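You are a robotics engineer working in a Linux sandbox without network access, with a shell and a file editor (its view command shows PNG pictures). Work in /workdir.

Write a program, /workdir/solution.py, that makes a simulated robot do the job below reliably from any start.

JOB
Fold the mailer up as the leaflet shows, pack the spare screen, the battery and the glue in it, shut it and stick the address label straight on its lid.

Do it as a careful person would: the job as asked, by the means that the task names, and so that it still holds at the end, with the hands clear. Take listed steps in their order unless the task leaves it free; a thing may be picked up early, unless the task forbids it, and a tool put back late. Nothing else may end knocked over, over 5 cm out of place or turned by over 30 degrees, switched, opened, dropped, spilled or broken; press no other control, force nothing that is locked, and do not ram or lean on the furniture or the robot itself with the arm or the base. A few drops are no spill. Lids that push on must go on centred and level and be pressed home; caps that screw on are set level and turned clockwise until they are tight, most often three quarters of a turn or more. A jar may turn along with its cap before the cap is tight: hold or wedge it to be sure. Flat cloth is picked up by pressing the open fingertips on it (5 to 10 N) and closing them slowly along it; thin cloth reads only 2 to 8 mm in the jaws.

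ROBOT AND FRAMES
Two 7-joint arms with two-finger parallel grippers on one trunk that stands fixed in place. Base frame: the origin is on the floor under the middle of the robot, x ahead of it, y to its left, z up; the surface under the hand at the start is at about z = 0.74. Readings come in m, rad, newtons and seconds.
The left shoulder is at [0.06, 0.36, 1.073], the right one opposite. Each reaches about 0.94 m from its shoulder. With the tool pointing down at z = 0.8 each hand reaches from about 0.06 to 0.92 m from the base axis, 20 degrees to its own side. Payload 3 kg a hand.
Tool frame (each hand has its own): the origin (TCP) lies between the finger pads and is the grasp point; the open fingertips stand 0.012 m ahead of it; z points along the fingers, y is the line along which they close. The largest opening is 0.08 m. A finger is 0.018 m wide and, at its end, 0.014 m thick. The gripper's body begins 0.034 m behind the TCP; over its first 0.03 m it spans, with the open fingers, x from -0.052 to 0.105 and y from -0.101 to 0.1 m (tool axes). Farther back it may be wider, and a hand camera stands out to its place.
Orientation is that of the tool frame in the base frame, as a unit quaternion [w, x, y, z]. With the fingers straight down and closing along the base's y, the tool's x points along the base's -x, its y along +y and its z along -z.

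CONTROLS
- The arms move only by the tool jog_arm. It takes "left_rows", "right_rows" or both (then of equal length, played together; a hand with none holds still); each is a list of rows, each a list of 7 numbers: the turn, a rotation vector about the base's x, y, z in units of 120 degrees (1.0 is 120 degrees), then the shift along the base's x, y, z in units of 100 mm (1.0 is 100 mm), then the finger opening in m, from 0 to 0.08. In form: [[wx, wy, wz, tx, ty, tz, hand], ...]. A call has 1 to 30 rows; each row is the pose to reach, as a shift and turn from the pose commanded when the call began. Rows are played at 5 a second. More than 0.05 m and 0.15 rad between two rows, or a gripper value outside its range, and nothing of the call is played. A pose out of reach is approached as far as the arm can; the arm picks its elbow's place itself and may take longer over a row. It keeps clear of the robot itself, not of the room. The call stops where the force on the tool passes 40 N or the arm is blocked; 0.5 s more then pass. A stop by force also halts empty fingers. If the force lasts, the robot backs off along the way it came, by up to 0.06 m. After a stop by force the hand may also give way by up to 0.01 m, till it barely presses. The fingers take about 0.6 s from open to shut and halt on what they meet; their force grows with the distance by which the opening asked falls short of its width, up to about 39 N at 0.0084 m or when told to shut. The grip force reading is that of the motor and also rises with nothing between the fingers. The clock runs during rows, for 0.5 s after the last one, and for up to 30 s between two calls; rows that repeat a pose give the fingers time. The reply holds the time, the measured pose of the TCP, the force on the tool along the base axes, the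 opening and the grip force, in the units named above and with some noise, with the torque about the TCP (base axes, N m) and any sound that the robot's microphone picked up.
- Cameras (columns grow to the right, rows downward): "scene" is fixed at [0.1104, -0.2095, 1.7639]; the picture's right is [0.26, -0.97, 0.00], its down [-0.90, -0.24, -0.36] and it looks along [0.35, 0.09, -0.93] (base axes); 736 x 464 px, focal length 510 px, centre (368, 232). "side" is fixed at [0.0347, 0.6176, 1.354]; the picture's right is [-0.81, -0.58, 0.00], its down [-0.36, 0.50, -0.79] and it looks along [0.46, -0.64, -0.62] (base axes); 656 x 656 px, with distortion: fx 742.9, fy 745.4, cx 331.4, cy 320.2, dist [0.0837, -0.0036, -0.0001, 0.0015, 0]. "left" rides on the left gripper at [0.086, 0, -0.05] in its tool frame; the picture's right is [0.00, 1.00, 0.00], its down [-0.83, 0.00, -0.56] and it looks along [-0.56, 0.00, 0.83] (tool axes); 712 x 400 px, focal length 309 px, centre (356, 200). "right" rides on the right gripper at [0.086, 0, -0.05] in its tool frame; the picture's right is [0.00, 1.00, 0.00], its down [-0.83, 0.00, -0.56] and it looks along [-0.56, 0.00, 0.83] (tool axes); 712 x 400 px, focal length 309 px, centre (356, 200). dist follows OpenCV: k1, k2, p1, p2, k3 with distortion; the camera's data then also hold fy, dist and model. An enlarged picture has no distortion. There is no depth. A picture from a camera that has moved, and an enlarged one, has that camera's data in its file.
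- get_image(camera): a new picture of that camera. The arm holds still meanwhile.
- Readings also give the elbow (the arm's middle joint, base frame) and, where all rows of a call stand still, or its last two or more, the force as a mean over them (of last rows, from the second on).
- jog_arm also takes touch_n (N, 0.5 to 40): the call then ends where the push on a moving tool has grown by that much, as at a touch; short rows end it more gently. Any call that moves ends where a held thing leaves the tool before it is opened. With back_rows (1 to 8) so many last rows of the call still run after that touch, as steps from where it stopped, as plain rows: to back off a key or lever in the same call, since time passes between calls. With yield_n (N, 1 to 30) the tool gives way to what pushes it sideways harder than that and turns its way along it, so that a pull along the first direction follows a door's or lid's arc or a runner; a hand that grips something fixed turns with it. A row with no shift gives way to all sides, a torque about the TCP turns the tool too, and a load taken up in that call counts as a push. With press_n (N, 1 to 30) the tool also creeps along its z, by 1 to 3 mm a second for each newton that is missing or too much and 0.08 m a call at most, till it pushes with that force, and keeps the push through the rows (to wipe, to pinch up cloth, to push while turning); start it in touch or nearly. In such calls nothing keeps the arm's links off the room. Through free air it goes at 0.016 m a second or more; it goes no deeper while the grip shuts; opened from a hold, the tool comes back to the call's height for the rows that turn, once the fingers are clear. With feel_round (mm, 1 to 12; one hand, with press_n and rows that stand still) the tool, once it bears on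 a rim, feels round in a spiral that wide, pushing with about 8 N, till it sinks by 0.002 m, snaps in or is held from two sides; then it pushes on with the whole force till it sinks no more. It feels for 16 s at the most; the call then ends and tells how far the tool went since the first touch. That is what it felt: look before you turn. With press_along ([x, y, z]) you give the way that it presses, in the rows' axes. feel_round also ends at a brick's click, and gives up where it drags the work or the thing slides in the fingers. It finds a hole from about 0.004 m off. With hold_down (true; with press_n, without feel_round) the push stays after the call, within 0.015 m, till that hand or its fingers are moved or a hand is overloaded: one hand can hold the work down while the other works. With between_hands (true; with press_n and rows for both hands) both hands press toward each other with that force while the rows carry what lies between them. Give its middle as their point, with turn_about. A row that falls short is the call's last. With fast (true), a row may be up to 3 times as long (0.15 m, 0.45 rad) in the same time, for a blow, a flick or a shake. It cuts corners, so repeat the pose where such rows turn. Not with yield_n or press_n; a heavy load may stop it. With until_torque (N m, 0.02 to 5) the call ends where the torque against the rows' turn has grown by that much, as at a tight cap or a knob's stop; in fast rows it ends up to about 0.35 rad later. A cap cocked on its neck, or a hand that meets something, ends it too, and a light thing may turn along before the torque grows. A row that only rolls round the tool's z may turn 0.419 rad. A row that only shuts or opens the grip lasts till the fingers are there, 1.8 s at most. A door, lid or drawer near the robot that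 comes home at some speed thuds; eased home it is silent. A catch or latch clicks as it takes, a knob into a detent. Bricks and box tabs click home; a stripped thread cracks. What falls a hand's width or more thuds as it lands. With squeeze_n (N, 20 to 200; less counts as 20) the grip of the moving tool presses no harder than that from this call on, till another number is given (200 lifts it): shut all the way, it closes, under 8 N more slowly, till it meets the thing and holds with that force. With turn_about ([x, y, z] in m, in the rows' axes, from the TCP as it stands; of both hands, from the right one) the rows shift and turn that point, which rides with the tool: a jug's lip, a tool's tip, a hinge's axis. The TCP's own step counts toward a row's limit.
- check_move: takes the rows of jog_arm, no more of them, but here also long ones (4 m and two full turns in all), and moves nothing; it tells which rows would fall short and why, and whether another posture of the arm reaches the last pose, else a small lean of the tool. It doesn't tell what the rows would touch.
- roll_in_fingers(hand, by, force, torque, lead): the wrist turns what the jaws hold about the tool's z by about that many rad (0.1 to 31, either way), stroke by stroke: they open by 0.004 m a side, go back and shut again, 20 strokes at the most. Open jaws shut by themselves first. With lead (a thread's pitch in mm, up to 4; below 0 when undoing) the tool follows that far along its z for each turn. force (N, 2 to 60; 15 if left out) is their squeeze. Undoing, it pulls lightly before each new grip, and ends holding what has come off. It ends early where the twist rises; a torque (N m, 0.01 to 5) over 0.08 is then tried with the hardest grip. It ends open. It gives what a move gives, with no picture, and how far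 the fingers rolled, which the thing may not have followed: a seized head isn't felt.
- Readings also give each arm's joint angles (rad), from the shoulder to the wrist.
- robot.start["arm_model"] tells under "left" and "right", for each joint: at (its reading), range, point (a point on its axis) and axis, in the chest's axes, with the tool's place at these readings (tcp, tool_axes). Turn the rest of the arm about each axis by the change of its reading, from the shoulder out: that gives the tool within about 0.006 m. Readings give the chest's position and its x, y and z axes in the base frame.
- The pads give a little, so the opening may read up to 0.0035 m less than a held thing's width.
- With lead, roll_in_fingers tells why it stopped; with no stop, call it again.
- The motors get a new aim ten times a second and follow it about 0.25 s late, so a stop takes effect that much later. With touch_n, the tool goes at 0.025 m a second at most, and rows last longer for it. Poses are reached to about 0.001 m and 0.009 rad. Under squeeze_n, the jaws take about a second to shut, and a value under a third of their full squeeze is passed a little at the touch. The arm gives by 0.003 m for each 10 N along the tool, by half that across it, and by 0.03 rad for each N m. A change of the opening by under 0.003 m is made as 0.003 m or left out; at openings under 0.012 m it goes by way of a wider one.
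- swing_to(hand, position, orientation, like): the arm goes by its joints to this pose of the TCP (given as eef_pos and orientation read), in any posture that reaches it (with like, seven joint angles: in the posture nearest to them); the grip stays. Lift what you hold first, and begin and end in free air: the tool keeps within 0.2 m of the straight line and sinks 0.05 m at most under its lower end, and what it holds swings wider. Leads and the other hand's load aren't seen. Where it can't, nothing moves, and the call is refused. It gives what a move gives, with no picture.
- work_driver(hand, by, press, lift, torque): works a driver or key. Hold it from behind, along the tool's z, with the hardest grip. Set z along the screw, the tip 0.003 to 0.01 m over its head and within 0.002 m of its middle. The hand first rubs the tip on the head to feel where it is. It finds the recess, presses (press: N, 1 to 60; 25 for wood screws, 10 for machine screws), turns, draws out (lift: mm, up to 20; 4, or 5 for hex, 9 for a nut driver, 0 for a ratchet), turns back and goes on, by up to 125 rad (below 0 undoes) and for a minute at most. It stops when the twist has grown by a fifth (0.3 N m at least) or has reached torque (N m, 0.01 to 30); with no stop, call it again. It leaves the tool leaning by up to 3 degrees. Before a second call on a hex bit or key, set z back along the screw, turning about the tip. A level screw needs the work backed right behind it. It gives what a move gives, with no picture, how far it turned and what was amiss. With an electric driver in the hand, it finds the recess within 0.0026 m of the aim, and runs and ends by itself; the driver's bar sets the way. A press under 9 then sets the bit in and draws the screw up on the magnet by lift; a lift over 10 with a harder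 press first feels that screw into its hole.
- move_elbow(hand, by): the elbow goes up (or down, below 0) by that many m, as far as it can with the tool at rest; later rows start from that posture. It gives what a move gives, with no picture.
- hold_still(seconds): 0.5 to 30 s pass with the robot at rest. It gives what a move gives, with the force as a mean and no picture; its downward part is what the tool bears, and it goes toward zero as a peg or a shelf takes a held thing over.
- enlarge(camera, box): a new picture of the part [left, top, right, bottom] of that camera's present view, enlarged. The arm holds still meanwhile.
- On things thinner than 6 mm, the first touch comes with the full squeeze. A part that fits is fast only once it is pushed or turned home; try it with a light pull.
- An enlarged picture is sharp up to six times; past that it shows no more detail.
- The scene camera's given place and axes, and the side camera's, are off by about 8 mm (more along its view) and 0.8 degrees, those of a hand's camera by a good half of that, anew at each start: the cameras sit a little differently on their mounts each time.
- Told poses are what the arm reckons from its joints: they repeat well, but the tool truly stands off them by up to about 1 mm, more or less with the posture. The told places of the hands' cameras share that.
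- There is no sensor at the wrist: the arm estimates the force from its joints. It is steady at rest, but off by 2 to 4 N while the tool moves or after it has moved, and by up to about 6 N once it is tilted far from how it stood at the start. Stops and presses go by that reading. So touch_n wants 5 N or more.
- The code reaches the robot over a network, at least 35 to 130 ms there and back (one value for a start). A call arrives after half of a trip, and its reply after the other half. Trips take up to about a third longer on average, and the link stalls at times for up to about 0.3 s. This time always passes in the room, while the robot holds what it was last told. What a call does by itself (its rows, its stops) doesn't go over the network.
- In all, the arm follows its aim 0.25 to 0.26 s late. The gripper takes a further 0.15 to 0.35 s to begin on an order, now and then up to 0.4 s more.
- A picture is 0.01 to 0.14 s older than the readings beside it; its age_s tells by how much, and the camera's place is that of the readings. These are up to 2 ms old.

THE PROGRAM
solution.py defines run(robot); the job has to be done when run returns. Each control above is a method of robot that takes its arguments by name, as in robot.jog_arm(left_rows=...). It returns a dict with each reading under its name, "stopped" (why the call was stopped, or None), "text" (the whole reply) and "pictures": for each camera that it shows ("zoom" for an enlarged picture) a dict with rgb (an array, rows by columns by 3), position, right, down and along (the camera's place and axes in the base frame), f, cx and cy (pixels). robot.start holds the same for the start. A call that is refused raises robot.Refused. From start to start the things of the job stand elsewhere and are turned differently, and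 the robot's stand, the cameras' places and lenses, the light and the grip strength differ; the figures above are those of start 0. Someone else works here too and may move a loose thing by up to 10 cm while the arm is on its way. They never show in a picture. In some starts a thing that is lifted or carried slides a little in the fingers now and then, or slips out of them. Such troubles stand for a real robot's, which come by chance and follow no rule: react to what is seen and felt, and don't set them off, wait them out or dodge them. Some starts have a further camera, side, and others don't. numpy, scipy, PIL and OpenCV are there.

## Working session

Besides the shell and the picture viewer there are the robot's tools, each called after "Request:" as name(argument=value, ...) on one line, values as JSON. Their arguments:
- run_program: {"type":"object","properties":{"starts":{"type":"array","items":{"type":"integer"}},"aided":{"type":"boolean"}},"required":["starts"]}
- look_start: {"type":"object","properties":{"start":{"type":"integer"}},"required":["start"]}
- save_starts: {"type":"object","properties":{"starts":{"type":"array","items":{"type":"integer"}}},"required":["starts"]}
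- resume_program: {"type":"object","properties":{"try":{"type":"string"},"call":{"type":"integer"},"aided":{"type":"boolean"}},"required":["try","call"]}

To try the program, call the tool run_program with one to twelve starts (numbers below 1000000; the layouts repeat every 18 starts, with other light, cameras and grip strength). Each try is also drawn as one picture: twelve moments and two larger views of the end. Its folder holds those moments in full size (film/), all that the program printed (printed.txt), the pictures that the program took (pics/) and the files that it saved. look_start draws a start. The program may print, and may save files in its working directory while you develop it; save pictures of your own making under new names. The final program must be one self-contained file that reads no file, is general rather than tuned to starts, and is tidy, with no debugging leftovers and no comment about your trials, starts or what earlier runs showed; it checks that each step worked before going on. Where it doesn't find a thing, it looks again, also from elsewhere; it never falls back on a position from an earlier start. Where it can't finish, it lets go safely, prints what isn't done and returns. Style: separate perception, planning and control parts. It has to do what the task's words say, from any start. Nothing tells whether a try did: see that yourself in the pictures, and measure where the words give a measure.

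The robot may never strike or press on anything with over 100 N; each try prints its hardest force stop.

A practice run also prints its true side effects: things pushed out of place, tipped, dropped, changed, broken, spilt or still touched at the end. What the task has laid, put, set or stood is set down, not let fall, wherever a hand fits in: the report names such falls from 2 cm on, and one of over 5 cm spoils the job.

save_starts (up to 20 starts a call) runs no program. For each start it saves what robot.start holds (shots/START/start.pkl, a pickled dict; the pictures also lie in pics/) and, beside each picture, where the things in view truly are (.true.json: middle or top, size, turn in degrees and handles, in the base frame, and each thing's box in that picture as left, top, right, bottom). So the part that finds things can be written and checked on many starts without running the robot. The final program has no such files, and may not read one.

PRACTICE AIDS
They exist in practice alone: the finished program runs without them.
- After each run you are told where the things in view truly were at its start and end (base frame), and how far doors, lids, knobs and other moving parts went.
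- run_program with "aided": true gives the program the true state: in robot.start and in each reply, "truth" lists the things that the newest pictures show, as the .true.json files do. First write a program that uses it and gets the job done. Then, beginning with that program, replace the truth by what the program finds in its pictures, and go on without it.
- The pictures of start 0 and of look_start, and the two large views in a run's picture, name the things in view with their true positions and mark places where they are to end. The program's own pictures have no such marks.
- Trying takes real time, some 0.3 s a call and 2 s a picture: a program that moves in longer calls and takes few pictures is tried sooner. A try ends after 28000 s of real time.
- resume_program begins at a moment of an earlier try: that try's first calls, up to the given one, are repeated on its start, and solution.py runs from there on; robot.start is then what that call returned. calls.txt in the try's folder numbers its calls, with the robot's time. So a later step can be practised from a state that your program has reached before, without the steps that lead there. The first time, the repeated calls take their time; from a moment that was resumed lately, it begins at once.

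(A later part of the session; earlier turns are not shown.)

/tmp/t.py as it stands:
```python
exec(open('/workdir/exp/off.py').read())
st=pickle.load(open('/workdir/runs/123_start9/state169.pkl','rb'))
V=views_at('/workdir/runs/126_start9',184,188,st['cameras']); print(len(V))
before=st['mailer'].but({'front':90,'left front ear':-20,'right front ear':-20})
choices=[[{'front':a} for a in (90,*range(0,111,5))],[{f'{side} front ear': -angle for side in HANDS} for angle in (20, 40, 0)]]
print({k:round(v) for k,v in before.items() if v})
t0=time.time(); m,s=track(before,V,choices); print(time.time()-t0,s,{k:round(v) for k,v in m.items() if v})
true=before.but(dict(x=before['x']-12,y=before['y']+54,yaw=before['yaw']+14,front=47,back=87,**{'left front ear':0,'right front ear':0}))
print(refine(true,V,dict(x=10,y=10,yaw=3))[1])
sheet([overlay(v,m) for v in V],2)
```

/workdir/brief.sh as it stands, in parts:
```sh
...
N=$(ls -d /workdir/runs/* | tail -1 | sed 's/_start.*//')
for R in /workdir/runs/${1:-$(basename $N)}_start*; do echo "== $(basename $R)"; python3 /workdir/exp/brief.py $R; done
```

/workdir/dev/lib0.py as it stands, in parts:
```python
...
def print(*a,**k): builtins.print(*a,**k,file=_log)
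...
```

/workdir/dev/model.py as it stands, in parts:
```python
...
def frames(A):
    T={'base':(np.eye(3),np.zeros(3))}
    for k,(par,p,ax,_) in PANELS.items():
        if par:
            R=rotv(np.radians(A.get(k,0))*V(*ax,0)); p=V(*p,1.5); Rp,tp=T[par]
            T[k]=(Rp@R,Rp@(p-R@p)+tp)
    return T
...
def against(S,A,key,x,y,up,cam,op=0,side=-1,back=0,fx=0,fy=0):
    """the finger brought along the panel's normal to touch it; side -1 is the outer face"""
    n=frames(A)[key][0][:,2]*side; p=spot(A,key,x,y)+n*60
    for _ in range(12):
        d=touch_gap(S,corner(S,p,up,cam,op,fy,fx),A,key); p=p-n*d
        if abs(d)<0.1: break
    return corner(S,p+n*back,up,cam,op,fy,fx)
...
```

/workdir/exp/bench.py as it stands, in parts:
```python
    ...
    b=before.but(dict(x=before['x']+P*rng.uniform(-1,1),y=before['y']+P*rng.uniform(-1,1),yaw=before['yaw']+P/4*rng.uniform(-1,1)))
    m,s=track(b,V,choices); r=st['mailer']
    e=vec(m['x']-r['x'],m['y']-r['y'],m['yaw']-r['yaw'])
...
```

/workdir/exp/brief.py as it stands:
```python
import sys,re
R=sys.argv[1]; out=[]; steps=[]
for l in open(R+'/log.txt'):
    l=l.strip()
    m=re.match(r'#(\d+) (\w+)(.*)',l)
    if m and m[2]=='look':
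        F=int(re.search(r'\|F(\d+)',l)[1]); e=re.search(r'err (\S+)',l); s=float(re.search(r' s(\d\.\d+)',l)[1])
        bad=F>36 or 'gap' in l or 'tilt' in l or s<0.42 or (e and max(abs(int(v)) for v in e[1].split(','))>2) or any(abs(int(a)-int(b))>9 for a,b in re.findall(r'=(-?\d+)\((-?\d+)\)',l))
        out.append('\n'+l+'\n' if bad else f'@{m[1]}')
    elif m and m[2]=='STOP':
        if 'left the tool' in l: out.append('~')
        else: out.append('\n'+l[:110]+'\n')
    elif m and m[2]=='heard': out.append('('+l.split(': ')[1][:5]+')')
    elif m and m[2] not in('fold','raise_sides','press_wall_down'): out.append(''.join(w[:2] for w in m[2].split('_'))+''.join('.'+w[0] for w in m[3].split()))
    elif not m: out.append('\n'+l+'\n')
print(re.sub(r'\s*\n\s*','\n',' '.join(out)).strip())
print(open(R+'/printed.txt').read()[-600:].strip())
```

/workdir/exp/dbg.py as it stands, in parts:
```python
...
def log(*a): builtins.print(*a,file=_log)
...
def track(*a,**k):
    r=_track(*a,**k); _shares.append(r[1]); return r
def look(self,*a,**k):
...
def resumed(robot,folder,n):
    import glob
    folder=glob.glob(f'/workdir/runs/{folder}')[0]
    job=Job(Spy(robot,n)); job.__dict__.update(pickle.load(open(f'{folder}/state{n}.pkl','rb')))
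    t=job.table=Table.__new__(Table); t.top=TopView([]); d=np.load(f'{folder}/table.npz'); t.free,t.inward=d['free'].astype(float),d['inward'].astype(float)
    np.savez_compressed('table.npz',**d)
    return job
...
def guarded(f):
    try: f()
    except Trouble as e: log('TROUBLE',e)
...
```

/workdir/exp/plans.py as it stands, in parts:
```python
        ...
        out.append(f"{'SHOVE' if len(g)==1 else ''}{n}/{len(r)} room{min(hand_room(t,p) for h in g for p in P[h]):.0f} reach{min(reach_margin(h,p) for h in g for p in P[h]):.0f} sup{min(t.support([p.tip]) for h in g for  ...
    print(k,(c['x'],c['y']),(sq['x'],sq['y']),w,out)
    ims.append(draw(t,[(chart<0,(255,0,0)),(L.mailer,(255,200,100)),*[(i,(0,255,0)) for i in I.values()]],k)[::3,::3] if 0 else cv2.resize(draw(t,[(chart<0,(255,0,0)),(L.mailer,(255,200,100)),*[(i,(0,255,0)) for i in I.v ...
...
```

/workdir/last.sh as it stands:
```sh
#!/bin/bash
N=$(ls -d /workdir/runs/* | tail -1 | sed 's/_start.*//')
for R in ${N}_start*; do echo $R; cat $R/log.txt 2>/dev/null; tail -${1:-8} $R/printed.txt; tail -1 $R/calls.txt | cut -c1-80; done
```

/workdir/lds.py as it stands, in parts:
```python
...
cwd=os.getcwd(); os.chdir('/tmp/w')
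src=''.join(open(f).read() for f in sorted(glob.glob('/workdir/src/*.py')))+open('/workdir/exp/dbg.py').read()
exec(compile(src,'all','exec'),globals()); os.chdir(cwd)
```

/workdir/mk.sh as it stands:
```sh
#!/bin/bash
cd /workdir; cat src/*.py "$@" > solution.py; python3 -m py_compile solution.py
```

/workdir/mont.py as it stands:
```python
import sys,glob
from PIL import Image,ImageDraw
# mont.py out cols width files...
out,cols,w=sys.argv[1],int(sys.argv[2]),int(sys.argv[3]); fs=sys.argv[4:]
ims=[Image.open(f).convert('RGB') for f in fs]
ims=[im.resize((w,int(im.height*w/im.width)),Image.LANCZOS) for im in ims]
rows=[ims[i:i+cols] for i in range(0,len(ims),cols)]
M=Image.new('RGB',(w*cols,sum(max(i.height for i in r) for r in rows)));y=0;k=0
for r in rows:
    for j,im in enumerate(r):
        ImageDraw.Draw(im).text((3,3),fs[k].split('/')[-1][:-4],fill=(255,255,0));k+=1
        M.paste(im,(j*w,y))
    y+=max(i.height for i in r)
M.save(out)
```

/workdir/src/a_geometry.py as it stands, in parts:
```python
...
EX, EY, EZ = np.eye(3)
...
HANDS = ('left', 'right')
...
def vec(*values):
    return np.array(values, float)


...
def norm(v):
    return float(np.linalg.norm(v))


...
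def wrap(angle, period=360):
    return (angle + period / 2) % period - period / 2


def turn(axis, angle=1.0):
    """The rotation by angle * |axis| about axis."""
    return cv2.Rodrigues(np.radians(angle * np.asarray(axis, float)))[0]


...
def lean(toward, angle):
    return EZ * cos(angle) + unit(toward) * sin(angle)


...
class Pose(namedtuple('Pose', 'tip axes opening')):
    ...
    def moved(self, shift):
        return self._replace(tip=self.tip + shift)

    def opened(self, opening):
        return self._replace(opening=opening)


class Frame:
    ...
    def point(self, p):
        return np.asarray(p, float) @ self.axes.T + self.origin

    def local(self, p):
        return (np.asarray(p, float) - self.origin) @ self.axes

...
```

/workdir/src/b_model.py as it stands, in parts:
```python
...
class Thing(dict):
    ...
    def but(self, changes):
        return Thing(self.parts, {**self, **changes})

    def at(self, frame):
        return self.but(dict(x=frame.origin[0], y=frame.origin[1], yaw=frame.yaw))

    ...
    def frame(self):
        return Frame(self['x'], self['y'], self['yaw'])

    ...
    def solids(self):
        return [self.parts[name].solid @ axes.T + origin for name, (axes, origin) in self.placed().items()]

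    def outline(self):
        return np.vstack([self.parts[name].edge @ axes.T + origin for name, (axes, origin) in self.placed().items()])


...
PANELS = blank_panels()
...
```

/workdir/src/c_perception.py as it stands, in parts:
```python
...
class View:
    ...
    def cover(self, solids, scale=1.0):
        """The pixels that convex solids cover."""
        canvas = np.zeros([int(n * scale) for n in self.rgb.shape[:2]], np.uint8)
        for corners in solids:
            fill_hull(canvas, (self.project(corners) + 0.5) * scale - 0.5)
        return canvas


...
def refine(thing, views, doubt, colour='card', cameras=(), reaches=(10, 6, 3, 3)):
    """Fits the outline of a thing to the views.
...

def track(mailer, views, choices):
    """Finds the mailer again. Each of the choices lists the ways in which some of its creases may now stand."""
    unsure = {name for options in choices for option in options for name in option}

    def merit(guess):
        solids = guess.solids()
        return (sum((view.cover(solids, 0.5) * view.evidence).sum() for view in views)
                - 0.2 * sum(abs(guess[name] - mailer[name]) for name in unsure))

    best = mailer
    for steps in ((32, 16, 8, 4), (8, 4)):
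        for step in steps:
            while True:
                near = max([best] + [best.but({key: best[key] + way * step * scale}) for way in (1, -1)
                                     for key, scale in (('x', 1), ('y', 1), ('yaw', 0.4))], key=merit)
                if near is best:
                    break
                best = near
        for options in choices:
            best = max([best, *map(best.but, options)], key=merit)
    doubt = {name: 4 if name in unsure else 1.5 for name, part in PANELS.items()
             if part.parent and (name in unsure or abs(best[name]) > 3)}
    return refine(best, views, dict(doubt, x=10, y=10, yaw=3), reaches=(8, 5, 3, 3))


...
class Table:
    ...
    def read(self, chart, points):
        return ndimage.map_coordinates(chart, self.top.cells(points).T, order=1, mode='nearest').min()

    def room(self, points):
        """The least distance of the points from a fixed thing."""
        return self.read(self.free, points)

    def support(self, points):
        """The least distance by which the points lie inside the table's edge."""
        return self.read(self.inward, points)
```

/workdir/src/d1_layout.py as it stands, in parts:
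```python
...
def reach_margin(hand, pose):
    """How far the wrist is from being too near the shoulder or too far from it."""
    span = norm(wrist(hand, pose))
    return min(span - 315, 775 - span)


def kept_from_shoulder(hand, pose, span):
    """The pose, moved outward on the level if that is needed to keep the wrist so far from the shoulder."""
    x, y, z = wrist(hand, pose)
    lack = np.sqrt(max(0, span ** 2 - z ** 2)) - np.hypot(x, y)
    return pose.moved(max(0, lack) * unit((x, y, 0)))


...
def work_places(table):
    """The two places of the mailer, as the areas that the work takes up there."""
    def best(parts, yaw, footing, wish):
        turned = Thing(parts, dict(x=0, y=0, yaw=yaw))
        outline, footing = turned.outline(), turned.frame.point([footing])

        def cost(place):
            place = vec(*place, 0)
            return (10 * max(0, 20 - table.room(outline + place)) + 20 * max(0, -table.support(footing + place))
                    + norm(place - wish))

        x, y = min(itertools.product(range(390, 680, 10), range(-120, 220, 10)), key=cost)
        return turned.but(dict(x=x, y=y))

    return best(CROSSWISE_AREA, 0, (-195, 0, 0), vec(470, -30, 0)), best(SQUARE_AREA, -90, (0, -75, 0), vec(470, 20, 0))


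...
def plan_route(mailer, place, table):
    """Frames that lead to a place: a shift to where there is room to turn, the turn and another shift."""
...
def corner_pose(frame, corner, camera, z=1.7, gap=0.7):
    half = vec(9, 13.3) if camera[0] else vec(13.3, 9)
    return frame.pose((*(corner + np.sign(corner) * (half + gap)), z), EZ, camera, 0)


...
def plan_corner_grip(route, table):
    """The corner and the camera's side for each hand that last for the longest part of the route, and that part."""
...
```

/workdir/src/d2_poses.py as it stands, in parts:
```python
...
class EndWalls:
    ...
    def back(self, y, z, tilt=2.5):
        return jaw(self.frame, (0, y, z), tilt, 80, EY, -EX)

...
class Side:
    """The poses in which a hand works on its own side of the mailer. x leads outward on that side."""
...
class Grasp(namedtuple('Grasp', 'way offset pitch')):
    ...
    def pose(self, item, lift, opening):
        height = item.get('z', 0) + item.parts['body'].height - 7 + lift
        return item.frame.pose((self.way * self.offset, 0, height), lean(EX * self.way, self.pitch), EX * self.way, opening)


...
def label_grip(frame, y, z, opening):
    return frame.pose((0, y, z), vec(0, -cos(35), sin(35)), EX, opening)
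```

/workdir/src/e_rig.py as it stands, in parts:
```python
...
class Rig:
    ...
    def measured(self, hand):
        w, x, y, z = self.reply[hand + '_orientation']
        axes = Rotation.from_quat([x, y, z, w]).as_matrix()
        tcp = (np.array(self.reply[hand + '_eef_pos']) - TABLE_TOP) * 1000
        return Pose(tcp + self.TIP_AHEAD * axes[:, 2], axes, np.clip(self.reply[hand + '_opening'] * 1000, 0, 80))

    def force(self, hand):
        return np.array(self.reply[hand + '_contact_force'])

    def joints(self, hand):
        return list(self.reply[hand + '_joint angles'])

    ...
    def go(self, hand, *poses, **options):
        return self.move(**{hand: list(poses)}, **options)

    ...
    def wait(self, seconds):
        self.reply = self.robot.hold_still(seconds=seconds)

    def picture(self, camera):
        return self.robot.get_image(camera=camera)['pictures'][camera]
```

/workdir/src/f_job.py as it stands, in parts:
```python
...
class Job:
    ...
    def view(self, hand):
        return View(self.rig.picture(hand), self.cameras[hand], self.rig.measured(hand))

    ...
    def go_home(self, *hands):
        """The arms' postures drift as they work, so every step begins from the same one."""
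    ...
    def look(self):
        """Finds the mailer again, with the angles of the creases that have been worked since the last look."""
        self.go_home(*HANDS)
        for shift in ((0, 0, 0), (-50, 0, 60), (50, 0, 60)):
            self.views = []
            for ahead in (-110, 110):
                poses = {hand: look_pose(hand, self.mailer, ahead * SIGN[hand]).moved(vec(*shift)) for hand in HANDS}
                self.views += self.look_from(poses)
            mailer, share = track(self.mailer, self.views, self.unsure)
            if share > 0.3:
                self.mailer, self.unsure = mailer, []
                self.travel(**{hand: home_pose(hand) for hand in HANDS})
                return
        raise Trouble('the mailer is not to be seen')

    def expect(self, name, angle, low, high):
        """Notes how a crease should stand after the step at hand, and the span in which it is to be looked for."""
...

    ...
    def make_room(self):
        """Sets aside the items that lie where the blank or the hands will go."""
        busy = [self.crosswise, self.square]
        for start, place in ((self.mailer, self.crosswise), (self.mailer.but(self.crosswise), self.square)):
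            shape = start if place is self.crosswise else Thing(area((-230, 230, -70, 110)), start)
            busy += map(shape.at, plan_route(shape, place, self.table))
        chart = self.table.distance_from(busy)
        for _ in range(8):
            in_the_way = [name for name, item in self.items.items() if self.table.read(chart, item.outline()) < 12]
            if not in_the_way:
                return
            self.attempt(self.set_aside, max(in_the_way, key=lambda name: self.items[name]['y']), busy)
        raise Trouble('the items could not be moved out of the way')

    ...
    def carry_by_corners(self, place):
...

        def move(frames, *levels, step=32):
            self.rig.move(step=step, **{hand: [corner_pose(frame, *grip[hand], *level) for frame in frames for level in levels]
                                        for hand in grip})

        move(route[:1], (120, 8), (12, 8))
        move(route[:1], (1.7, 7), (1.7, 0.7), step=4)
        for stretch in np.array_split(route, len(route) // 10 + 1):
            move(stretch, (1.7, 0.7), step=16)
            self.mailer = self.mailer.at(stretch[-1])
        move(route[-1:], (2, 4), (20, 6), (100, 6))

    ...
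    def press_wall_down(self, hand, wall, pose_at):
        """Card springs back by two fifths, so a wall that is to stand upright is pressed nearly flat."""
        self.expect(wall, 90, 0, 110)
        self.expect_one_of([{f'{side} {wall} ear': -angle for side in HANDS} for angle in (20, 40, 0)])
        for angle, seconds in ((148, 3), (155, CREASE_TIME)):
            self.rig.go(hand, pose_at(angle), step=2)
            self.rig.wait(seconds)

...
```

```bash
cd /workdir; for r in 123_start12 123_start13 123_start9 123_start5; do echo == $r; grep -n -E "carry|STOP|look|reach" runs/$r/log.txt | head -14 | cut -c1-150; done; cat runs/124_start13/log.txt | cut -c1-170 | head -30
```

```text
== 123_start12
7:  #47 STOP stopped in row 5 (left hand): the force on the tool changed by as much as was asked; the commanded pose now lies on the row's line
10:#76 look 465,-97,-114 s0.86 err 0,0,-0  |F3
12:#76 carry_by_corners
13:#91 look 467,-98,-20 s0.75 err 0,0,-0  |F3 lim(0.14, 'rq4#77')
14:#91 carry_by_corners
15:#105 look 495,-98,-7 s0.82 err 1,-0,0  |F3
16:#105 carry_by_corners
17:#118 look 517,-86,-2 s0.86 err 1,-0,-0  |F2
19:#133 look 516,-84,-2 s0.78 err 0,0,-0 F=17(16) |F19
21:#148 look 516,-82,-2 s0.76 err 0,-0,-0 F=18(17) T=15(13) |F24
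24:#167 look 516,-85,-3 s0.60 err 0,-1,0 B=91(90) LID=0(3) Lbe=-21(-18) Rbe=-19(-18) |F25
27:#185 look 517,-84,-2 s0.54 err 1,-1,-0 F=109(89) Lfe=-20(-16) Rfe=-22(-16) |F23 lim(0.02, 'lq7#170')
28:#185 carry_by_tuck
29:#199 look 437,21,-90 s0.45 err 0,-0,-0 Rfe=-22(-16) |F3
== 123_start13
4:#32 look 497,29,63 s0.69 err 1,-1,-0  |F3
6:#32 carry_by_corners
7:  #36 STOP stopped in row 4 (right hand): the force on the tool passed its limit at 40 N (the readings are from after the stop); the commande
9:#47 look 482,17,38 s0.67 err 1,-1,-0  |F7 lim(0.14, 'lq4#33')
10:#47 carry_by_corners
11:  #50 STOP stopped in row 9 (left hand): the force on the tool passed its limit at 40 N (the readings are from after the stop); the commanded
13:#61 look 475,42,21 s0.70 err -0,-1,0  |F3
14:#61 carry_by_corners
15:#75 look 515,-4,3 s0.83 err 1,-1,-1  |F4
17:#90 look 514,-2,3 s0.74 err -0,-1,-1 F=17(16) |F19
19:#105 look 514,-1,3 s0.75 err 0,-1,0 F=18(17) T=11(11) |F24 lim(0.13, 'lq7#95')
22:#124 look 515,-4,3 s0.56 err 1,-1,-0 B=91(91) LID=5(4) Lbe=-21(-19) Rbe=-20(-19) |F24
25:#142 look 516,-1,3 s0.53 err 1,-1,0 F=95(89) Lfe=-17(-16) Rfe=-17(-16) |F24
26:#142 carry_by_tuck
== 123_start9
8:#64 look 474,-14,128 s0.63 err 1,1,1  |F3
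10:#64 carry_by_corners
11:#79 look 488,72,65 s0.67 err 1,1,0  |F4
12:#79 carry_by_corners
13:#93 look 490,100,19 s0.77 err 1,0,0  |F3
14:#93 carry_by_corners
15:  #96 STOP stopped in row 8 (right hand): the force on the tool passed its limit at 40 N (the readings are from after the stop); the commande
17:#107 look 485,120,4 s0.78 err 1,-0,-0  |F20
18:#107 carry_by_corners
19:#120 look 511,131,-1 s0.80 err 1,-0,1  |F7 lim(0.14, 'lq4#108')
21:#135 look 511,135,-1 s0.74 err 1,1,-0 F=19(18) |F19
23:#150 look 511,137,-1 s0.73 err 1,1,0 F=17(17) T=15(13) |F22 lim(0.08, 'lq7#140')
26:#169 look 511,135,-1 s0.58 err 1,0,1 B=92(91) LID=0(2) Lbe=-22(-21) Rbe=-23(-21) |F21 lim(0.06, 'rq7#152')
== 123_start5
8:#48 look 671,-111,68 s0.86 err 1,1,0  |F4
10:#48 carry_by_corners
11:  #49 ['left hand out of reach, approached as far as the arm can: row 17 (row 17: the arm would meet the other arm; short by 0.02 m and 0.017 rad)'
13:  #50 ['left hand out of reach, approached as far as the arm can: row 5 (row 5: the arm would meet the other arm; short by 0.008 m and 0.0 rad)']
14:  #52 ['left hand out of reach, approached as far as the arm can: row 2 (row 2: the arm would meet the other arm; short by 0.02 m and 0.0 rad)', 'r
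15:TROUBLE a move was cut short: out of reach
 l[  27.  -46.   -4.  251.   -2.  109. -132.] r[  24.  -46.   -1.  251.   -1.  109. -134.]
#157 fold_back_ear left
#158
#159
#160 l[124  30  15]q[  69   42  -23  247  173   51 -277]
#161 l[110 -22  16]q[  74   35  -18  257  190   47 -288]
#163 l[168  -1  36]q[  64   28  -26  262  168   51 -282]
#164 l[152  45  25]q[  65   39  -20  245  266   33 -205]
#165 l[66 29 33]q[  99   44  -33  236  282   24 -198]
#167 l[202  10 115]q[  89    1  -48  268  237   19 -185]
  #168 ['left hand out of reach, approached as far as the arm can: row 9 (row 9: joint 5, 6 at its end (1 is at the shoulder); short by 0.005 m and 0.052 rad)']
#168 l[175 134 300]q[ 169  -40 -131  226  286  -57 -295]
TROUBLE a move was cut short: out of reach
```

```bash
cd /workdir; cat > exp/t1.py <<'E'
def main(robot):
    job=resumed(robot,'123_start13',32); rig=job.rig; self=job; place=job.crosswise
    grip, route = plan_corner_grip(plan_route(self.mailer, place, self.table), self.table)
    log(grip,len(route),[ (round(f.origin[0]),round(f.origin[1]),round(f.yaw)) for f in route[::3]])
    def move(frames, *levels, step=32, **o):
        try: rig.move(step=step, **{hand: [corner_pose(frame, *grip[hand], *level) for frame in frames for level in levels] for hand in grip},**o)
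        finally:
            t=rig.robot.T['mailer']
            log(f'#{rig.robot.n} t{rig.reply["time_s"]:.1f}',*[f"{h[0]} z{rig.measured(h).tip[2]:.1f} e{np.round(10*(rig.measured(h).tip-rig.aim[h].tip))} F{rig.force(h)}" for h in HANDS],np.round(np.array(t['centre'])*1000),t['yaw'],round(frames[-1].yaw))
    move(route[:1], (120, 8), (12, 8))
    move(route[:1], (1.7, 7), step=4)
    move(route[:1], (1.7, 7), (1.7, 7), (1.7, 7),(1.7, 7),(1.7, 0.7), step=4, press_n=4)
    log(rig.reply['text'][:600])
    for stretch in np.array_split(route, len(route) // 4 + 1):
        move(stretch, (1.7, 0.7), step=16, press_n=4)
def run(robot): guarded(lambda: main(robot))
E
./mk.sh exp/dbg.py exp/t1.py
```

```text
(no output)
```

Request:
resume_program(try="123_start13", call=32, aided=true)

```text
start 13: the program ran to its end; ended at 54 s after 4 calls; force stops 1, the hardest at 40 N; side effects: none; picture: runs/127_start13/film.png
truly, at the start (base frame, m): mailer middle [0.496, 0.03, 0.741], turned 63.0 degrees; spare screen middle [0.421, 0.281, 0.748], turned -41.0 degrees; mailer inside top [0.493, 0.032, 0.743], turned 63.0 degrees; battery middle [0.619, 0.418, 0.748], turned -108.0 degrees; glue middle [0.695, 0.252, 0.749], turned -63.0 degrees; address label middle [0.508, -0.359, 0.815], turned -72.0 degrees; mailer left front ear middle [0.518, -0.101, 0.741], turned to -0.0 degrees (shut 90.0, open 0.0); mailer left wall top middle [0.424, -0.109, 0.741], turned to -0.0 degrees (shut 90.0, open 0.0); mailer left outer wall middle [0.441, -0.077, 0.741], turned to -0.0 degrees (shut 90.0, open 0.0); mailer left inner wall middle [0.408, -0.14, 0.741], turned to -0.0 degrees (shut 90.0, open 0.0); mailer front wall middle [0.568, -0.007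, 0.741], turned to 0.0 degrees (shut 90.0, open 0.0); mailer left back ear middle [0.376, -0.028, 0.741], turned to 0.0 degrees (shut 90.0, open 0.0); label feeder middle [0.547, -0.347, 0.777], turned -72.0 degrees; mailer back wall middle [0.424, 0.068, 0.741], turned to -0.0 degrees (shut 90.0, open 0.0); mailer right inner wall middle [0.584, 0.201, 0.741], turned to -0.0 degrees (shut 90.0, open 0.0); mailer left lid wing middle [0.307, 0.015, 0.741], turned to 0.0 degrees (shut 90.0, open 0.0)
truly, at the end (base frame, m): mailer middle [0.496, 0.03, 0.741], turned 63.0 degrees; spare screen middle [0.441, 0.5, 0.748], turned 0.0 degrees; mailer inside top [0.493, 0.032, 0.743], turned 63.0 degrees; battery middle [0.619, 0.418, 0.748], turned -108.0 degrees; glue middle [0.695, 0.252, 0.749], turned -63.0 degrees; address label middle [0.508, -0.359, 0.815], turned -72.0 degrees; mailer left front ear middle [0.518, -0.101, 0.741], turned to -0.0 degrees (shut 90.0, open 0.0); mailer right lid wing middle [0.399, 0.194, 0.741], turned to 0.0 degrees (shut 90.0, open 0.0); mailer left wall top middle [0.424, -0.109, 0.741], turned to -0.0 degrees (shut 90.0, open 0.0); mailer left outer wall middle [0.441, -0.077, 0.741], turned to -0.0 degrees (shut 90.0, open 0.0); mailer left inner wall middle [0.408, -0.14, 0.741], turned to -0.0 degrees (shut 90.0, open 0.0); mailer tuck flap middle [0.285, 0.139, 0.741], turned to -0.0 degrees (shut 90.0, open 0.0); mailer lid middle [0.353, 0.104, 0.741], turned to -0.0 degrees (shut 90.0, open 0.0); mailer right back ear middle [0.474, 0.161, 0.741], turned to 0.0 degrees (shut 90.0, open 0.0); mailer front wall middle [0.568, -0.007, 0.741], turned to 0.0 degrees (shut 90.0, open 0.0); mailer left back ear middle [0.376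, -0.028, 0.741], turned to 0.0 degrees (shut 90.0, open 0.0)
truly, parts that move: mailer left front ear turns from 90 (shut) to 0 (open) degrees: -0 at the start, -0 to -0 on the way, -0 at the end; mailer left wall top turns from 90 (shut) to 0 (open) degrees: -0 at the start, -0 to -0 on the way, -0 at the end; mailer left outer wall turns from 90 (shut) to 0 (open) degrees: -0 at the start, -0 to -0 on the way, -0 at the end; mailer left inner wall turns from 90 (shut) to 0 (open) degrees: -0 at the start, -0 to -0 on the way, -0 at the end; mailer front wall turns from 90 (shut) to 0 (open) degrees: 0 at the start, 0 to 0 on the way, 0 at the end; mailer left back ear turns from 90 (shut) to 0 (open) degrees: 0 at the start, 0 to 0 on the way, 0 at the end; mailer back wall turns from 90 (shut) to 0 (open) degrees: -0 at the start, -0 to -0 on the way, -0 at the end; mailer right inner wall turns from 90 (shut) to 0 (open) degrees: -0 at the start, -0 to -0 on the way, -0 at the end
```

```bash
cd /workdir; ./last.sh 2
```

```text
/workdir/runs/127_start13
{'left': ((73, 208.5), array([0., 1., 0.])), 'right': ((-130, -50.5), array([-1., -0., -0.]))} 18 [(497, 29, 63), (490, 20, 53), (490, 20, 39), (490, 20, 24), (490, 20, 10), (500, 10, 0)]
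#34 t50.9 l z12.0 e[2. 3. 0.] F[-0.  0.  0.] r z12.2 e[-0. -4.  2.] F[ 2. -0.  0.] [496.  30. 741.] 63.0 63
#35 t52.1 l z1.5 e[-4. -0. -2.] F[-0. -0.  1.] r z1.8 e[-5. -1.  1.] F[ 0. -0.  0.] [496.  30. 741.] 63.0 63
  #36 STOP stopped in row 6 (left hand): the force on the tool passed its limit at 40 N (the readings are from after the stop); the commanded
#36 t53.8 l z0.4 e[ 0. -2.  2.] F[ 0. -2.  1.] r z0.5 e[ 1.  1. -3.] F[ 0.  1. -1.] [496.  30. 741.] 63.0 63
TROUBLE a move was cut short: stopped in row 6 (left hand): the force on the tool passed its limit at 40 N (the readings are from after the stop); the commanded pose is now the measured one
36 53.8 s jog_arm
```

```bash
cd /workdir; python3 - <<'E'
import re
def sub(f,a,b):
    s=open(f).read(); assert s.count(a)==1,(f,a,s.count(a)); open(f,'w').write(s.replace(a,b))
J='src/f_job.py'; P='src/c_perception.py'; L='src/d1_layout.py'
sub(J,'''        def move(frames, *levels, step=32):
            self.rig.move(step=step, **{hand: [corner_pose(frame, *grip[hand], *level) for frame in frames for level in levels]
                                        for hand in grip})

        move(route[:1], (120, 8), (12, 8))
        move(route[:1], (1.7, 7), (1.7, 0.7), step=4)
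        for stretch in np.array_split(route, len(route) // 10 + 1):
            move(stretch, (1.7, 0.7), step=16)
            self.mailer = self.mailer.at(stretch[-1])
''','''        ground = dict.fromkeys(grip, 0)

        def move(frames, *levels, **options):
            self.rig.move(**{hand: [corner_pose(frame, *grip[hand], ground[hand] + z, gap) for frame in frames
                                    for z, gap in levels] for hand in grip}, **options)

        move(route[:1], (120, 8), (12, 8))
        move(route[:1], (-2.5, 7), step=4)
        ground = {hand: min(1.5, self.rig.measured(hand).tip[2]) for hand in grip}
        move(route[:1], (1.6, 7), (1.6, 7), (1.6, 7))
        move(route[:1], (1.6, 0.7), step=4)
        for stretch in np.array_split(route, len(route) // 10 + 1):
            move(stretch, (1.6, 0.7), step=16, touch_n=14)
            self.mailer = self.mailer.at(stretch[-1])
''')
sub(J,'''        for _ in range(8):
            if offset_from''','''        for _ in range(12):
            if offset_from''')
sub(J,"self.expect(wall, 90, 0, 110)","self.expect(wall, 90, 0, 90)")
sub(J,'''            mailer, share = track(self.mailer, self.views, self.unsure)
            if share > 0.3:''','''            mailer = track(self.mailer, self.views, self.unsure)
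            if mailer is not None:''')
sub(P,'''    best = mailer
    for steps in ((32, 16, 8, 4), (8, 4)):
        for step in steps:
            while True:
                near = max([best] + [best.but({key: best[key] + way * step * scale}) for way in (1, -1)
                                     for key, scale in (('x', 1), ('y', 1), ('yaw', 0.4))], key=merit)
                if near is best:
                    break
                best = near
        for options in choices:
            best = max([best, *map(best.but, options)], key=merit)
    doubt = {name: 4 if name in unsure else 1.5 for name, part in PANELS.items()
             if part.parent and (name in unsure or abs(best[name]) > 3)}
    return refine(best, views, dict(doubt, x=10, y=10, yaw=3), reaches=(8, 5, 3, 3))
''','''    def shifts(guess, step):
        return [guess.but({key: guess[key] + way * step * scale}) for way in (1, -1)
                for key, scale in (('x', 1), ('y', 1), ('yaw', 0.4))]

    for best in [mailer] + shifts(mailer, 110):
        for steps in ((32, 16, 8, 4), (8, 4)):
            for step in steps:
                while (near := max([best] + shifts(best, step), key=merit)) is not best:
                    best = near
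            for options in choices:
                best = max([best, *map(best.but, options)], key=merit)
        doubt = {name: 4 if name in unsure else 1.5 for name, part in PANELS.items()
                 if part.parent and (name in unsure or abs(best[name]) > 3)}
        best, _ = refine(best, views, dict(doubt, x=10, y=10, yaw=3), reaches=(8, 5, 3, 3))
        if filling(best, views, 'card') > 0.6 and filling(best, views, 'table') < 0.04:
            return best
    return None
''')
sub(P,'''def track(mailer''','''def filling(thing, views, colour):
    """The share of a thing's silhouettes that shows a colour."""
    covers = [(view, view.cover(thing.solids()) > 0) for view in views]
    return (sum(view.masks[colour][cover].sum() for view, cover in covers)
            / max(1, sum(view.clear[cover].sum() for view, cover in covers)))


def track(mailer''')
sub(L,'''            return (10 * max(0, 20 - table.room(outline + place)) + 20 * max(0, -table.support(footing + place))
                    + norm(place - wish))
''','''            room = table.room(outline + place)
            return (8 * max(0, 20 - room) + 30 * max(0, 3 - room) + 20 * max(0, -table.support(footing + place))
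                    + norm(place - wish))
''')
sub(L,"0, (-195, 0, 0), vec(470","0, (-218, 0, 0), vec(470")
D='exp/dbg.py'
sub(D,"r=_track(*a,**k); _shares.append(r[1]); return r","r=_track(*a,**k); _shares.append(0 if r is None else filling(r,a[1],'card')); return r")
sub('exp/bench.py',"m,s=track(b,V,choices)","m,s=track(b,V,choices),0")
sub('exp/brief.py',"s<0.42","s<0.66")
sub('exp/plans.py',"print(k,(c['x'],c['y']),","print(k,(c['x'],c['y']),'room',round(t.room(c.outline())),'sup',round(t.support([c.frame.point((-195,0,0))])),")
E
python3 /tmp/t.py 2>&1 | tail -3; python3 --version; python3 exp/plans.py
```

```text
    t0=time.time(); m,s=track(before,V,choices); print(time.time()-t0,s,{k:round(v) for k,v in m.items() if v})
                    ^^^
ValueError: too many values to unpack (expected 2)
Python 3.13.15
0 (490, -30) room 37 sup 30 (450, 20) [] ['15/35 room11 reach106 sup28', '21/21 room19 reach85 sup108']
1 (580, -30) room 37 sup 24 (470, 20) [] ['20/31 room96 reach70 sup15', '13/13 room22 reach55 sup43']
2 (640, -30) room 25 sup 27 (500, 60) [] ['13/32 room14 reach62 sup25', '14/21 room13 reach63 sup76', '8/9 room32 reach9 sup105']
3 (590, -30) room 48 sup 31 (470, 20) [] ['22/35 room53 reach44 sup100', '15/15 room106 reach130 sup76']
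4 (540, -30) room 35 sup 32 (460, 30) [] ['6/6 room139 reach118 sup87']
5 (540, -30) room 52 sup 26 (470, 20) [] ['SHOVE5/5 room39 reach217 sup241', '26/26 room6 reach123 sup75']
6 (590, 0) room 10 sup 29 (470, 20) [] ['15/37 room28 reach143 sup35', '20/24 room10 reach75 sup72', '7/7 room62 reach136 sup55']
7 (540, -30) room 29 sup 32 (470, 20) [] ['29/29 room12 reach55 sup80']
8 (450, 10) room 21 sup 29 (390, 20) [] ['12/19 room10 reach86 sup174', '9/9 room95 reach53 sup76']
9 (540, 130) room 23 sup 26 (440, 20) [] ['22/38 room68 reach129 sup71', '18/18 room102 reach10 sup34']
12 (530, -80) room 6 sup 16 (430, 20) [] ['21/30 room28 reach35 sup30', '10/11 room20 reach98 sup59', '4/4 room71 reach83 sup58']
13 (540, -10) room 24 sup 26 (420, 30) [] ['19/19 room51 reach26 sup25']
```

View /tmp/m.png

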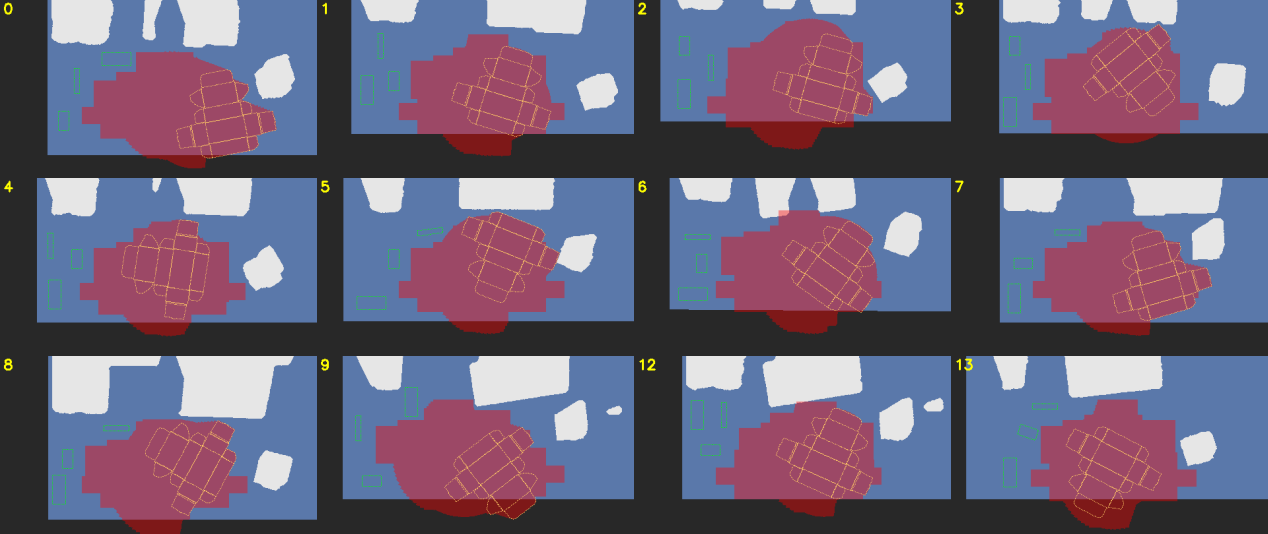

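```bash
cd /workdir; cat > exp/sub.py <<'E'
def sub(f,a,b):
    s=open(f).read(); assert s.count(a)==1,(f,a[:60],s.count(a)); open(f,'w').write(s.replace(a,b))
def between(f,a,b,new):
    s=open(f).read(); assert s.count(a)==1,(f,a,s.count(a)); i=s.index(a); j=s.index(b,i) if b else len(s); open(f,'w').write(s[:i]+new+s[j:])
J='/workdir/src/f_job.py'; P='/workdir/src/c_perception.py'; L='/workdir/src/d1_layout.py'; Q='/workdir/src/d2_poses.py'; R='/workdir/src/e_rig.py'; M='/workdir/src/b_model.py'; G='/workdir/src/a_geometry.py'; D='/workdir/exp/dbg.py'
E
python3 - <<'E'
exec(open('exp/sub.py').read())
between(Q,'def label_grip',None,'''def label_grip(frame, swivel, y, z, opening):
    """The jaws hold the label's free end at a slope. The hand is swivelled outward in the plane of its pads."""
    axes = turn(EX, -45) @ turn(EZ, swivel)
    return frame.pose((0, y, z), axes @ -EY, axes @ EX, opening)


def plan_swivel(feeder):
    """The least swivel that keeps the wrist far enough from the shoulder."""
    return max(range(25, 60, 5), key=lambda swivel: min(10, *[
        reach_margin('right', label_grip(feeder, swivel, *at, 0)) for at in LABEL_PEEL]))


LABEL_PEEL = ((-31, 79.5), (-29, 85), (-20, 100), (-5, 120), (10, 140), (15, 150))
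''')
E
cat > exp/t1.py <<'E'
def lab(job,tag=''):
    spy=job.rig.robot; t=spy.T.get('address label'); f=job.mailer.frame
    log(f'#{spy.n}',tag,'fresh',spy.fresh.get('address label'),np.round(f.local(np.array(t['centre'])*1000-(0,0,740))*10),f"yaw{wrap(t['yaw']-f.yaw):.1f} tilt{t['tilt']}",'F',job.rig.force('right'),job.rig.force('left'),'o',round(job.rig.measured('right').opening,1),np.round(np.array(job.rig.joints('right'))*100))
def main(robot):
    job=resumed(robot,'120_start14',333); rig=job.rig; self=job
    self.go_home(*HANDS)
    feeder, frame, left = self.label.frame, self.mailer.frame, Side(self.mailer, 'left')
    sw=50; log(plan_swivel(feeder))
    def g(f,y,z,o=0): return label_grip(f,sw,y,z,o)
    def shot(tag): rig.picture('left'); rig.picture('right'); lab(job,tag)
    at=g(feeder,-31,79.5,24); back=at.moved(-35*at.axes[:,2])
    rig.go('right', kept_from_shoulder('right',back.moved(80*EZ),335), back, at)
    rig.go('right', at.opened(0), squeeze_n=200); rig.wait(.5); lab(job,'pinched')
    rig.go('right', *[g(feeder,*a) for a in LABEL_PEEL[1:]], step=5); lab(job,'peeled')
    rig.move(right=[g(frame,-13,150)],left=[left.frame.pose((110,10,60),lean(EX,-0),EX,80).moved(EZ*40)])
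    shot('150')
    for a in ((-13,135),(-13,125),(-14,118),(-16,110),(-19,100),(-20,96)):
        rig.go('right',g(frame,*a),step=3); shot(str(a))
def run(robot): guarded(lambda: main(robot))
E
./mk.sh exp/dbg.py exp/t1.py
```

```text
(no output)
```

Request:
resume_program(try="120_start14", call=333, aided=true)

```text
start 14: the program ran to its end; ended at 818 s after 29 calls; force stops 0; side effects: order label is still touched; picture: runs/128_start14/film.png
truly, at the start (base frame, m): mailer middle [0.449, 0.106, 0.741], turned -86.0 degrees; spare screen middle [0.583, 0.398, 0.748], turned -55.0 degrees; mailer inside top [0.453, 0.106, 0.743], turned -86.0 degrees; battery middle [0.48, 0.523, 0.748], turned -6.0 degrees; glue middle [0.7, 0.265, 0.749], turned -145.0 degrees; address label middle [0.588, -0.326, 0.815], turned -82.0 degrees; mailer left inner wall middle [0.435, 0.297, 0.741], turned to -0.0 degrees (shut 90.0, open 0.0); label feeder middle [0.628, -0.32, 0.777], turned -82.0 degrees; mailer right lid wing middle [0.616, 0.017, 0.741], turned to 0.0 degrees (shut 90.0, open 0.0); mailer left wall top middle [0.437, 0.262, 0.741], turned to -0.0 degrees (shut 90.0, open 0.0); mailer right back ear middle [0.536, 0.005, 0.741], turned to 0.0 degrees (shut 90.0, open 0.0); mailer left outer wall middle [0.44, 0.226, 0.741], turned to -0.0 degrees (shut 90.0, open 0.0); mailer right inner wall middle [0.463, -0.086, 0.741], turned to -0.0 degrees (shut 90.0, open 0.0); mailer left back ear middle [0.521, 0.217, 0.741], turned to 0.0 degrees (shut 90.0, open 0.0); mailer right wall top middle [0.46, -0.051, 0.741], turned to -0.0 degrees (shut 90.0, open 0.0); mailer right outer wall middle [0.457, -0.015, 0.741], turned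 to -0.0 degrees (shut 90.0, open 0.0)
truly, at the end (base frame, m): mailer middle [0.472, 0.043, 0.741], turned -90.0 degrees; spare screen middle [0.473, 0.047, 0.751], turned -91.0 degrees; mailer inside top [0.476, 0.043, 0.743], turned -90.0 degrees; battery middle [0.474, 0.045, 0.767], turned -90.0 degrees; glue middle [0.475, 0.043, 0.784], turned -91.0 degrees; address label middle [0.486, 0.043, 0.824], turned -90.0 degrees; mailer lid middle [0.474, 0.043, 0.811], turned to 84.6 degrees (shut 90.0, open 0.0); mailer left wall top middle [0.472, 0.128, 0.806], turned to 90.8 degrees (shut 90.0, open 0.0); mailer tuck flap middle [0.427, 0.043, 0.787], turned to 94.4 degrees (shut 90.0, open 0.0); mailer front wall middle [0.423, 0.043, 0.774], turned to 89.5 degrees (shut 90.0, open 0.0); mailer left lid wing middle [0.473, 0.12, 0.787], turned to 88.9 degrees (shut 90.0, open 0.0); mailer left outer wall middle [0.472, 0.131, 0.774], turned to 89.6 degrees (shut 90.0, open 0.0); mailer left inner wall middle [0.472, 0.124, 0.775], turned to 88.6 degrees (shut 90.0, open 0.0); mailer left back ear middle [0.5, 0.128, 0.773], turned to 89.4 degrees (shut 90.0, open 0.0); mailer right wall top middle [0.472, -0.042, 0.806], turned to 92.6 degrees (shut 90.0, open 0.0); mailer right lid wing middle [0.472, -0.035, 0.787], turned to 88.9 degrees (shut 90.0, open 0.0)
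truly, parts that move: mailer left inner wall turns from 90 (shut) to 0 (open) degrees: -0 at the start, -0 to 89.5 on the way, 88.6 at the end; mailer right lid wing turns from 90 (shut) to 0 (open) degrees: 0 at the start, 0 to 148.6 on the way, 88.9 at the end; mailer left wall top turns from 90 (shut) to 0 (open) degrees: -0 at the start, -0 to 92.6 on the way, 90.8 at the end; mailer right back ear turns from 90 (shut) to 0 (open) degrees: 0 at the start, 0 to 90.1 on the way, 89.4 at the end; mailer left outer wall turns from 90 (shut) to 0 (open) degrees: -0 at the start, -0 to 89.8 on the way, 89.6 at the end; mailer right inner wall turns from 90 (shut) to 0 (open) degrees: -0 at the start, -0 to 92 on the way, 86.7 at the end; mailer left back ear turns from 90 (shut) to 0 (open) degrees: 0 at the start, 0 to 89.5 on the way, 89.4 at the end; mailer right wall top turns from 90 (shut) to 0 (open) degrees: -0 at the start, -0 to 94 on the way, 92.6 at the end
```

```bash
cd /workdir; ./last.sh 2; R=$(ls -d runs/* | tail -1); ls $R/pics/*.png | wc -l; python3 mont.py /tmp/m.png 4 450 $(ls $R/pics/*.png | grep -v 000_ | tail -14 | sed -n '1,2p;5,6p;9,10p;13,14p')
```

```text
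/workdir/runs/128_start14
25
#340 pinched fresh 340 [3691. 1201.  850.] yaw8.3 tilt1 F [-3.  0. 23.] [-1.  2.  2.] o 0.4 [  61.   64.  -88.  237.  178.  152. -365.]
#341 peeled fresh 341 [3650. 1541. 1240.] yaw8.3 tilt50 F [-1. -0.  1.] [-1.  2.  1.] o 0.4 [  68.   54.  -95.  229.  170.  144. -346.]
#344 150 fresh 344 [   7.  103. 1230.] yaw0.3 tilt50 F [-1. -2. -0.] [-3.  1.  0.] o 0.4 [ 141.   28.  -65.  242.  267.   69. -364.]
#347 (-13, 135) fresh 347 [  -3.  103. 1080.] yaw0.3 tilt50 F [-2. -1.  1.] [-3.  2.  0.] o 0.4 [ 140.   33.  -64.  242.  269.   73. -364.]
#350 (-13, 125) fresh 350 [  7. 123. 990.] yaw0.3 tilt46 F [-0.  0.  1.] [-3.  1. -1.] o 0.4 [ 146.   38.  -69.  242.  270.   77. -361.]
#353 (-14, 118) fresh 353 [ -4. 143. 960.] yaw0.3 tilt40 F [-3. -1.  2.] [-3.  1. -0.] o 0.4 [ 156.   44.  -78.  242.  271.   81. -356.]
#356 (-16, 110) fresh 356 [  6. 143. 910.] yaw0.3 tilt33 F [-1. -0.  1.] [-3.  2. -0.] o 0.4 [ 166.   50.  -86.  243.  273.   85. -351.]
#359 (-19, 100) fresh 359 [  6. 133. 860.] yaw0.3 tilt24 F [-2.  1. -0.] [-4.  2.  0.] o 0.4 [ 171.   56.  -89.  244.  275.   89. -347.]
#362 (-20, 96) fresh 362 [  6. 133. 840.] yaw0.3 tilt20 F [-2.  0. -0.] [-3.  2.  0.] o 0.4 [ 170.   58.  -88.  244.  276.   90. -347.]
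362 818.4 s get_image
15
```

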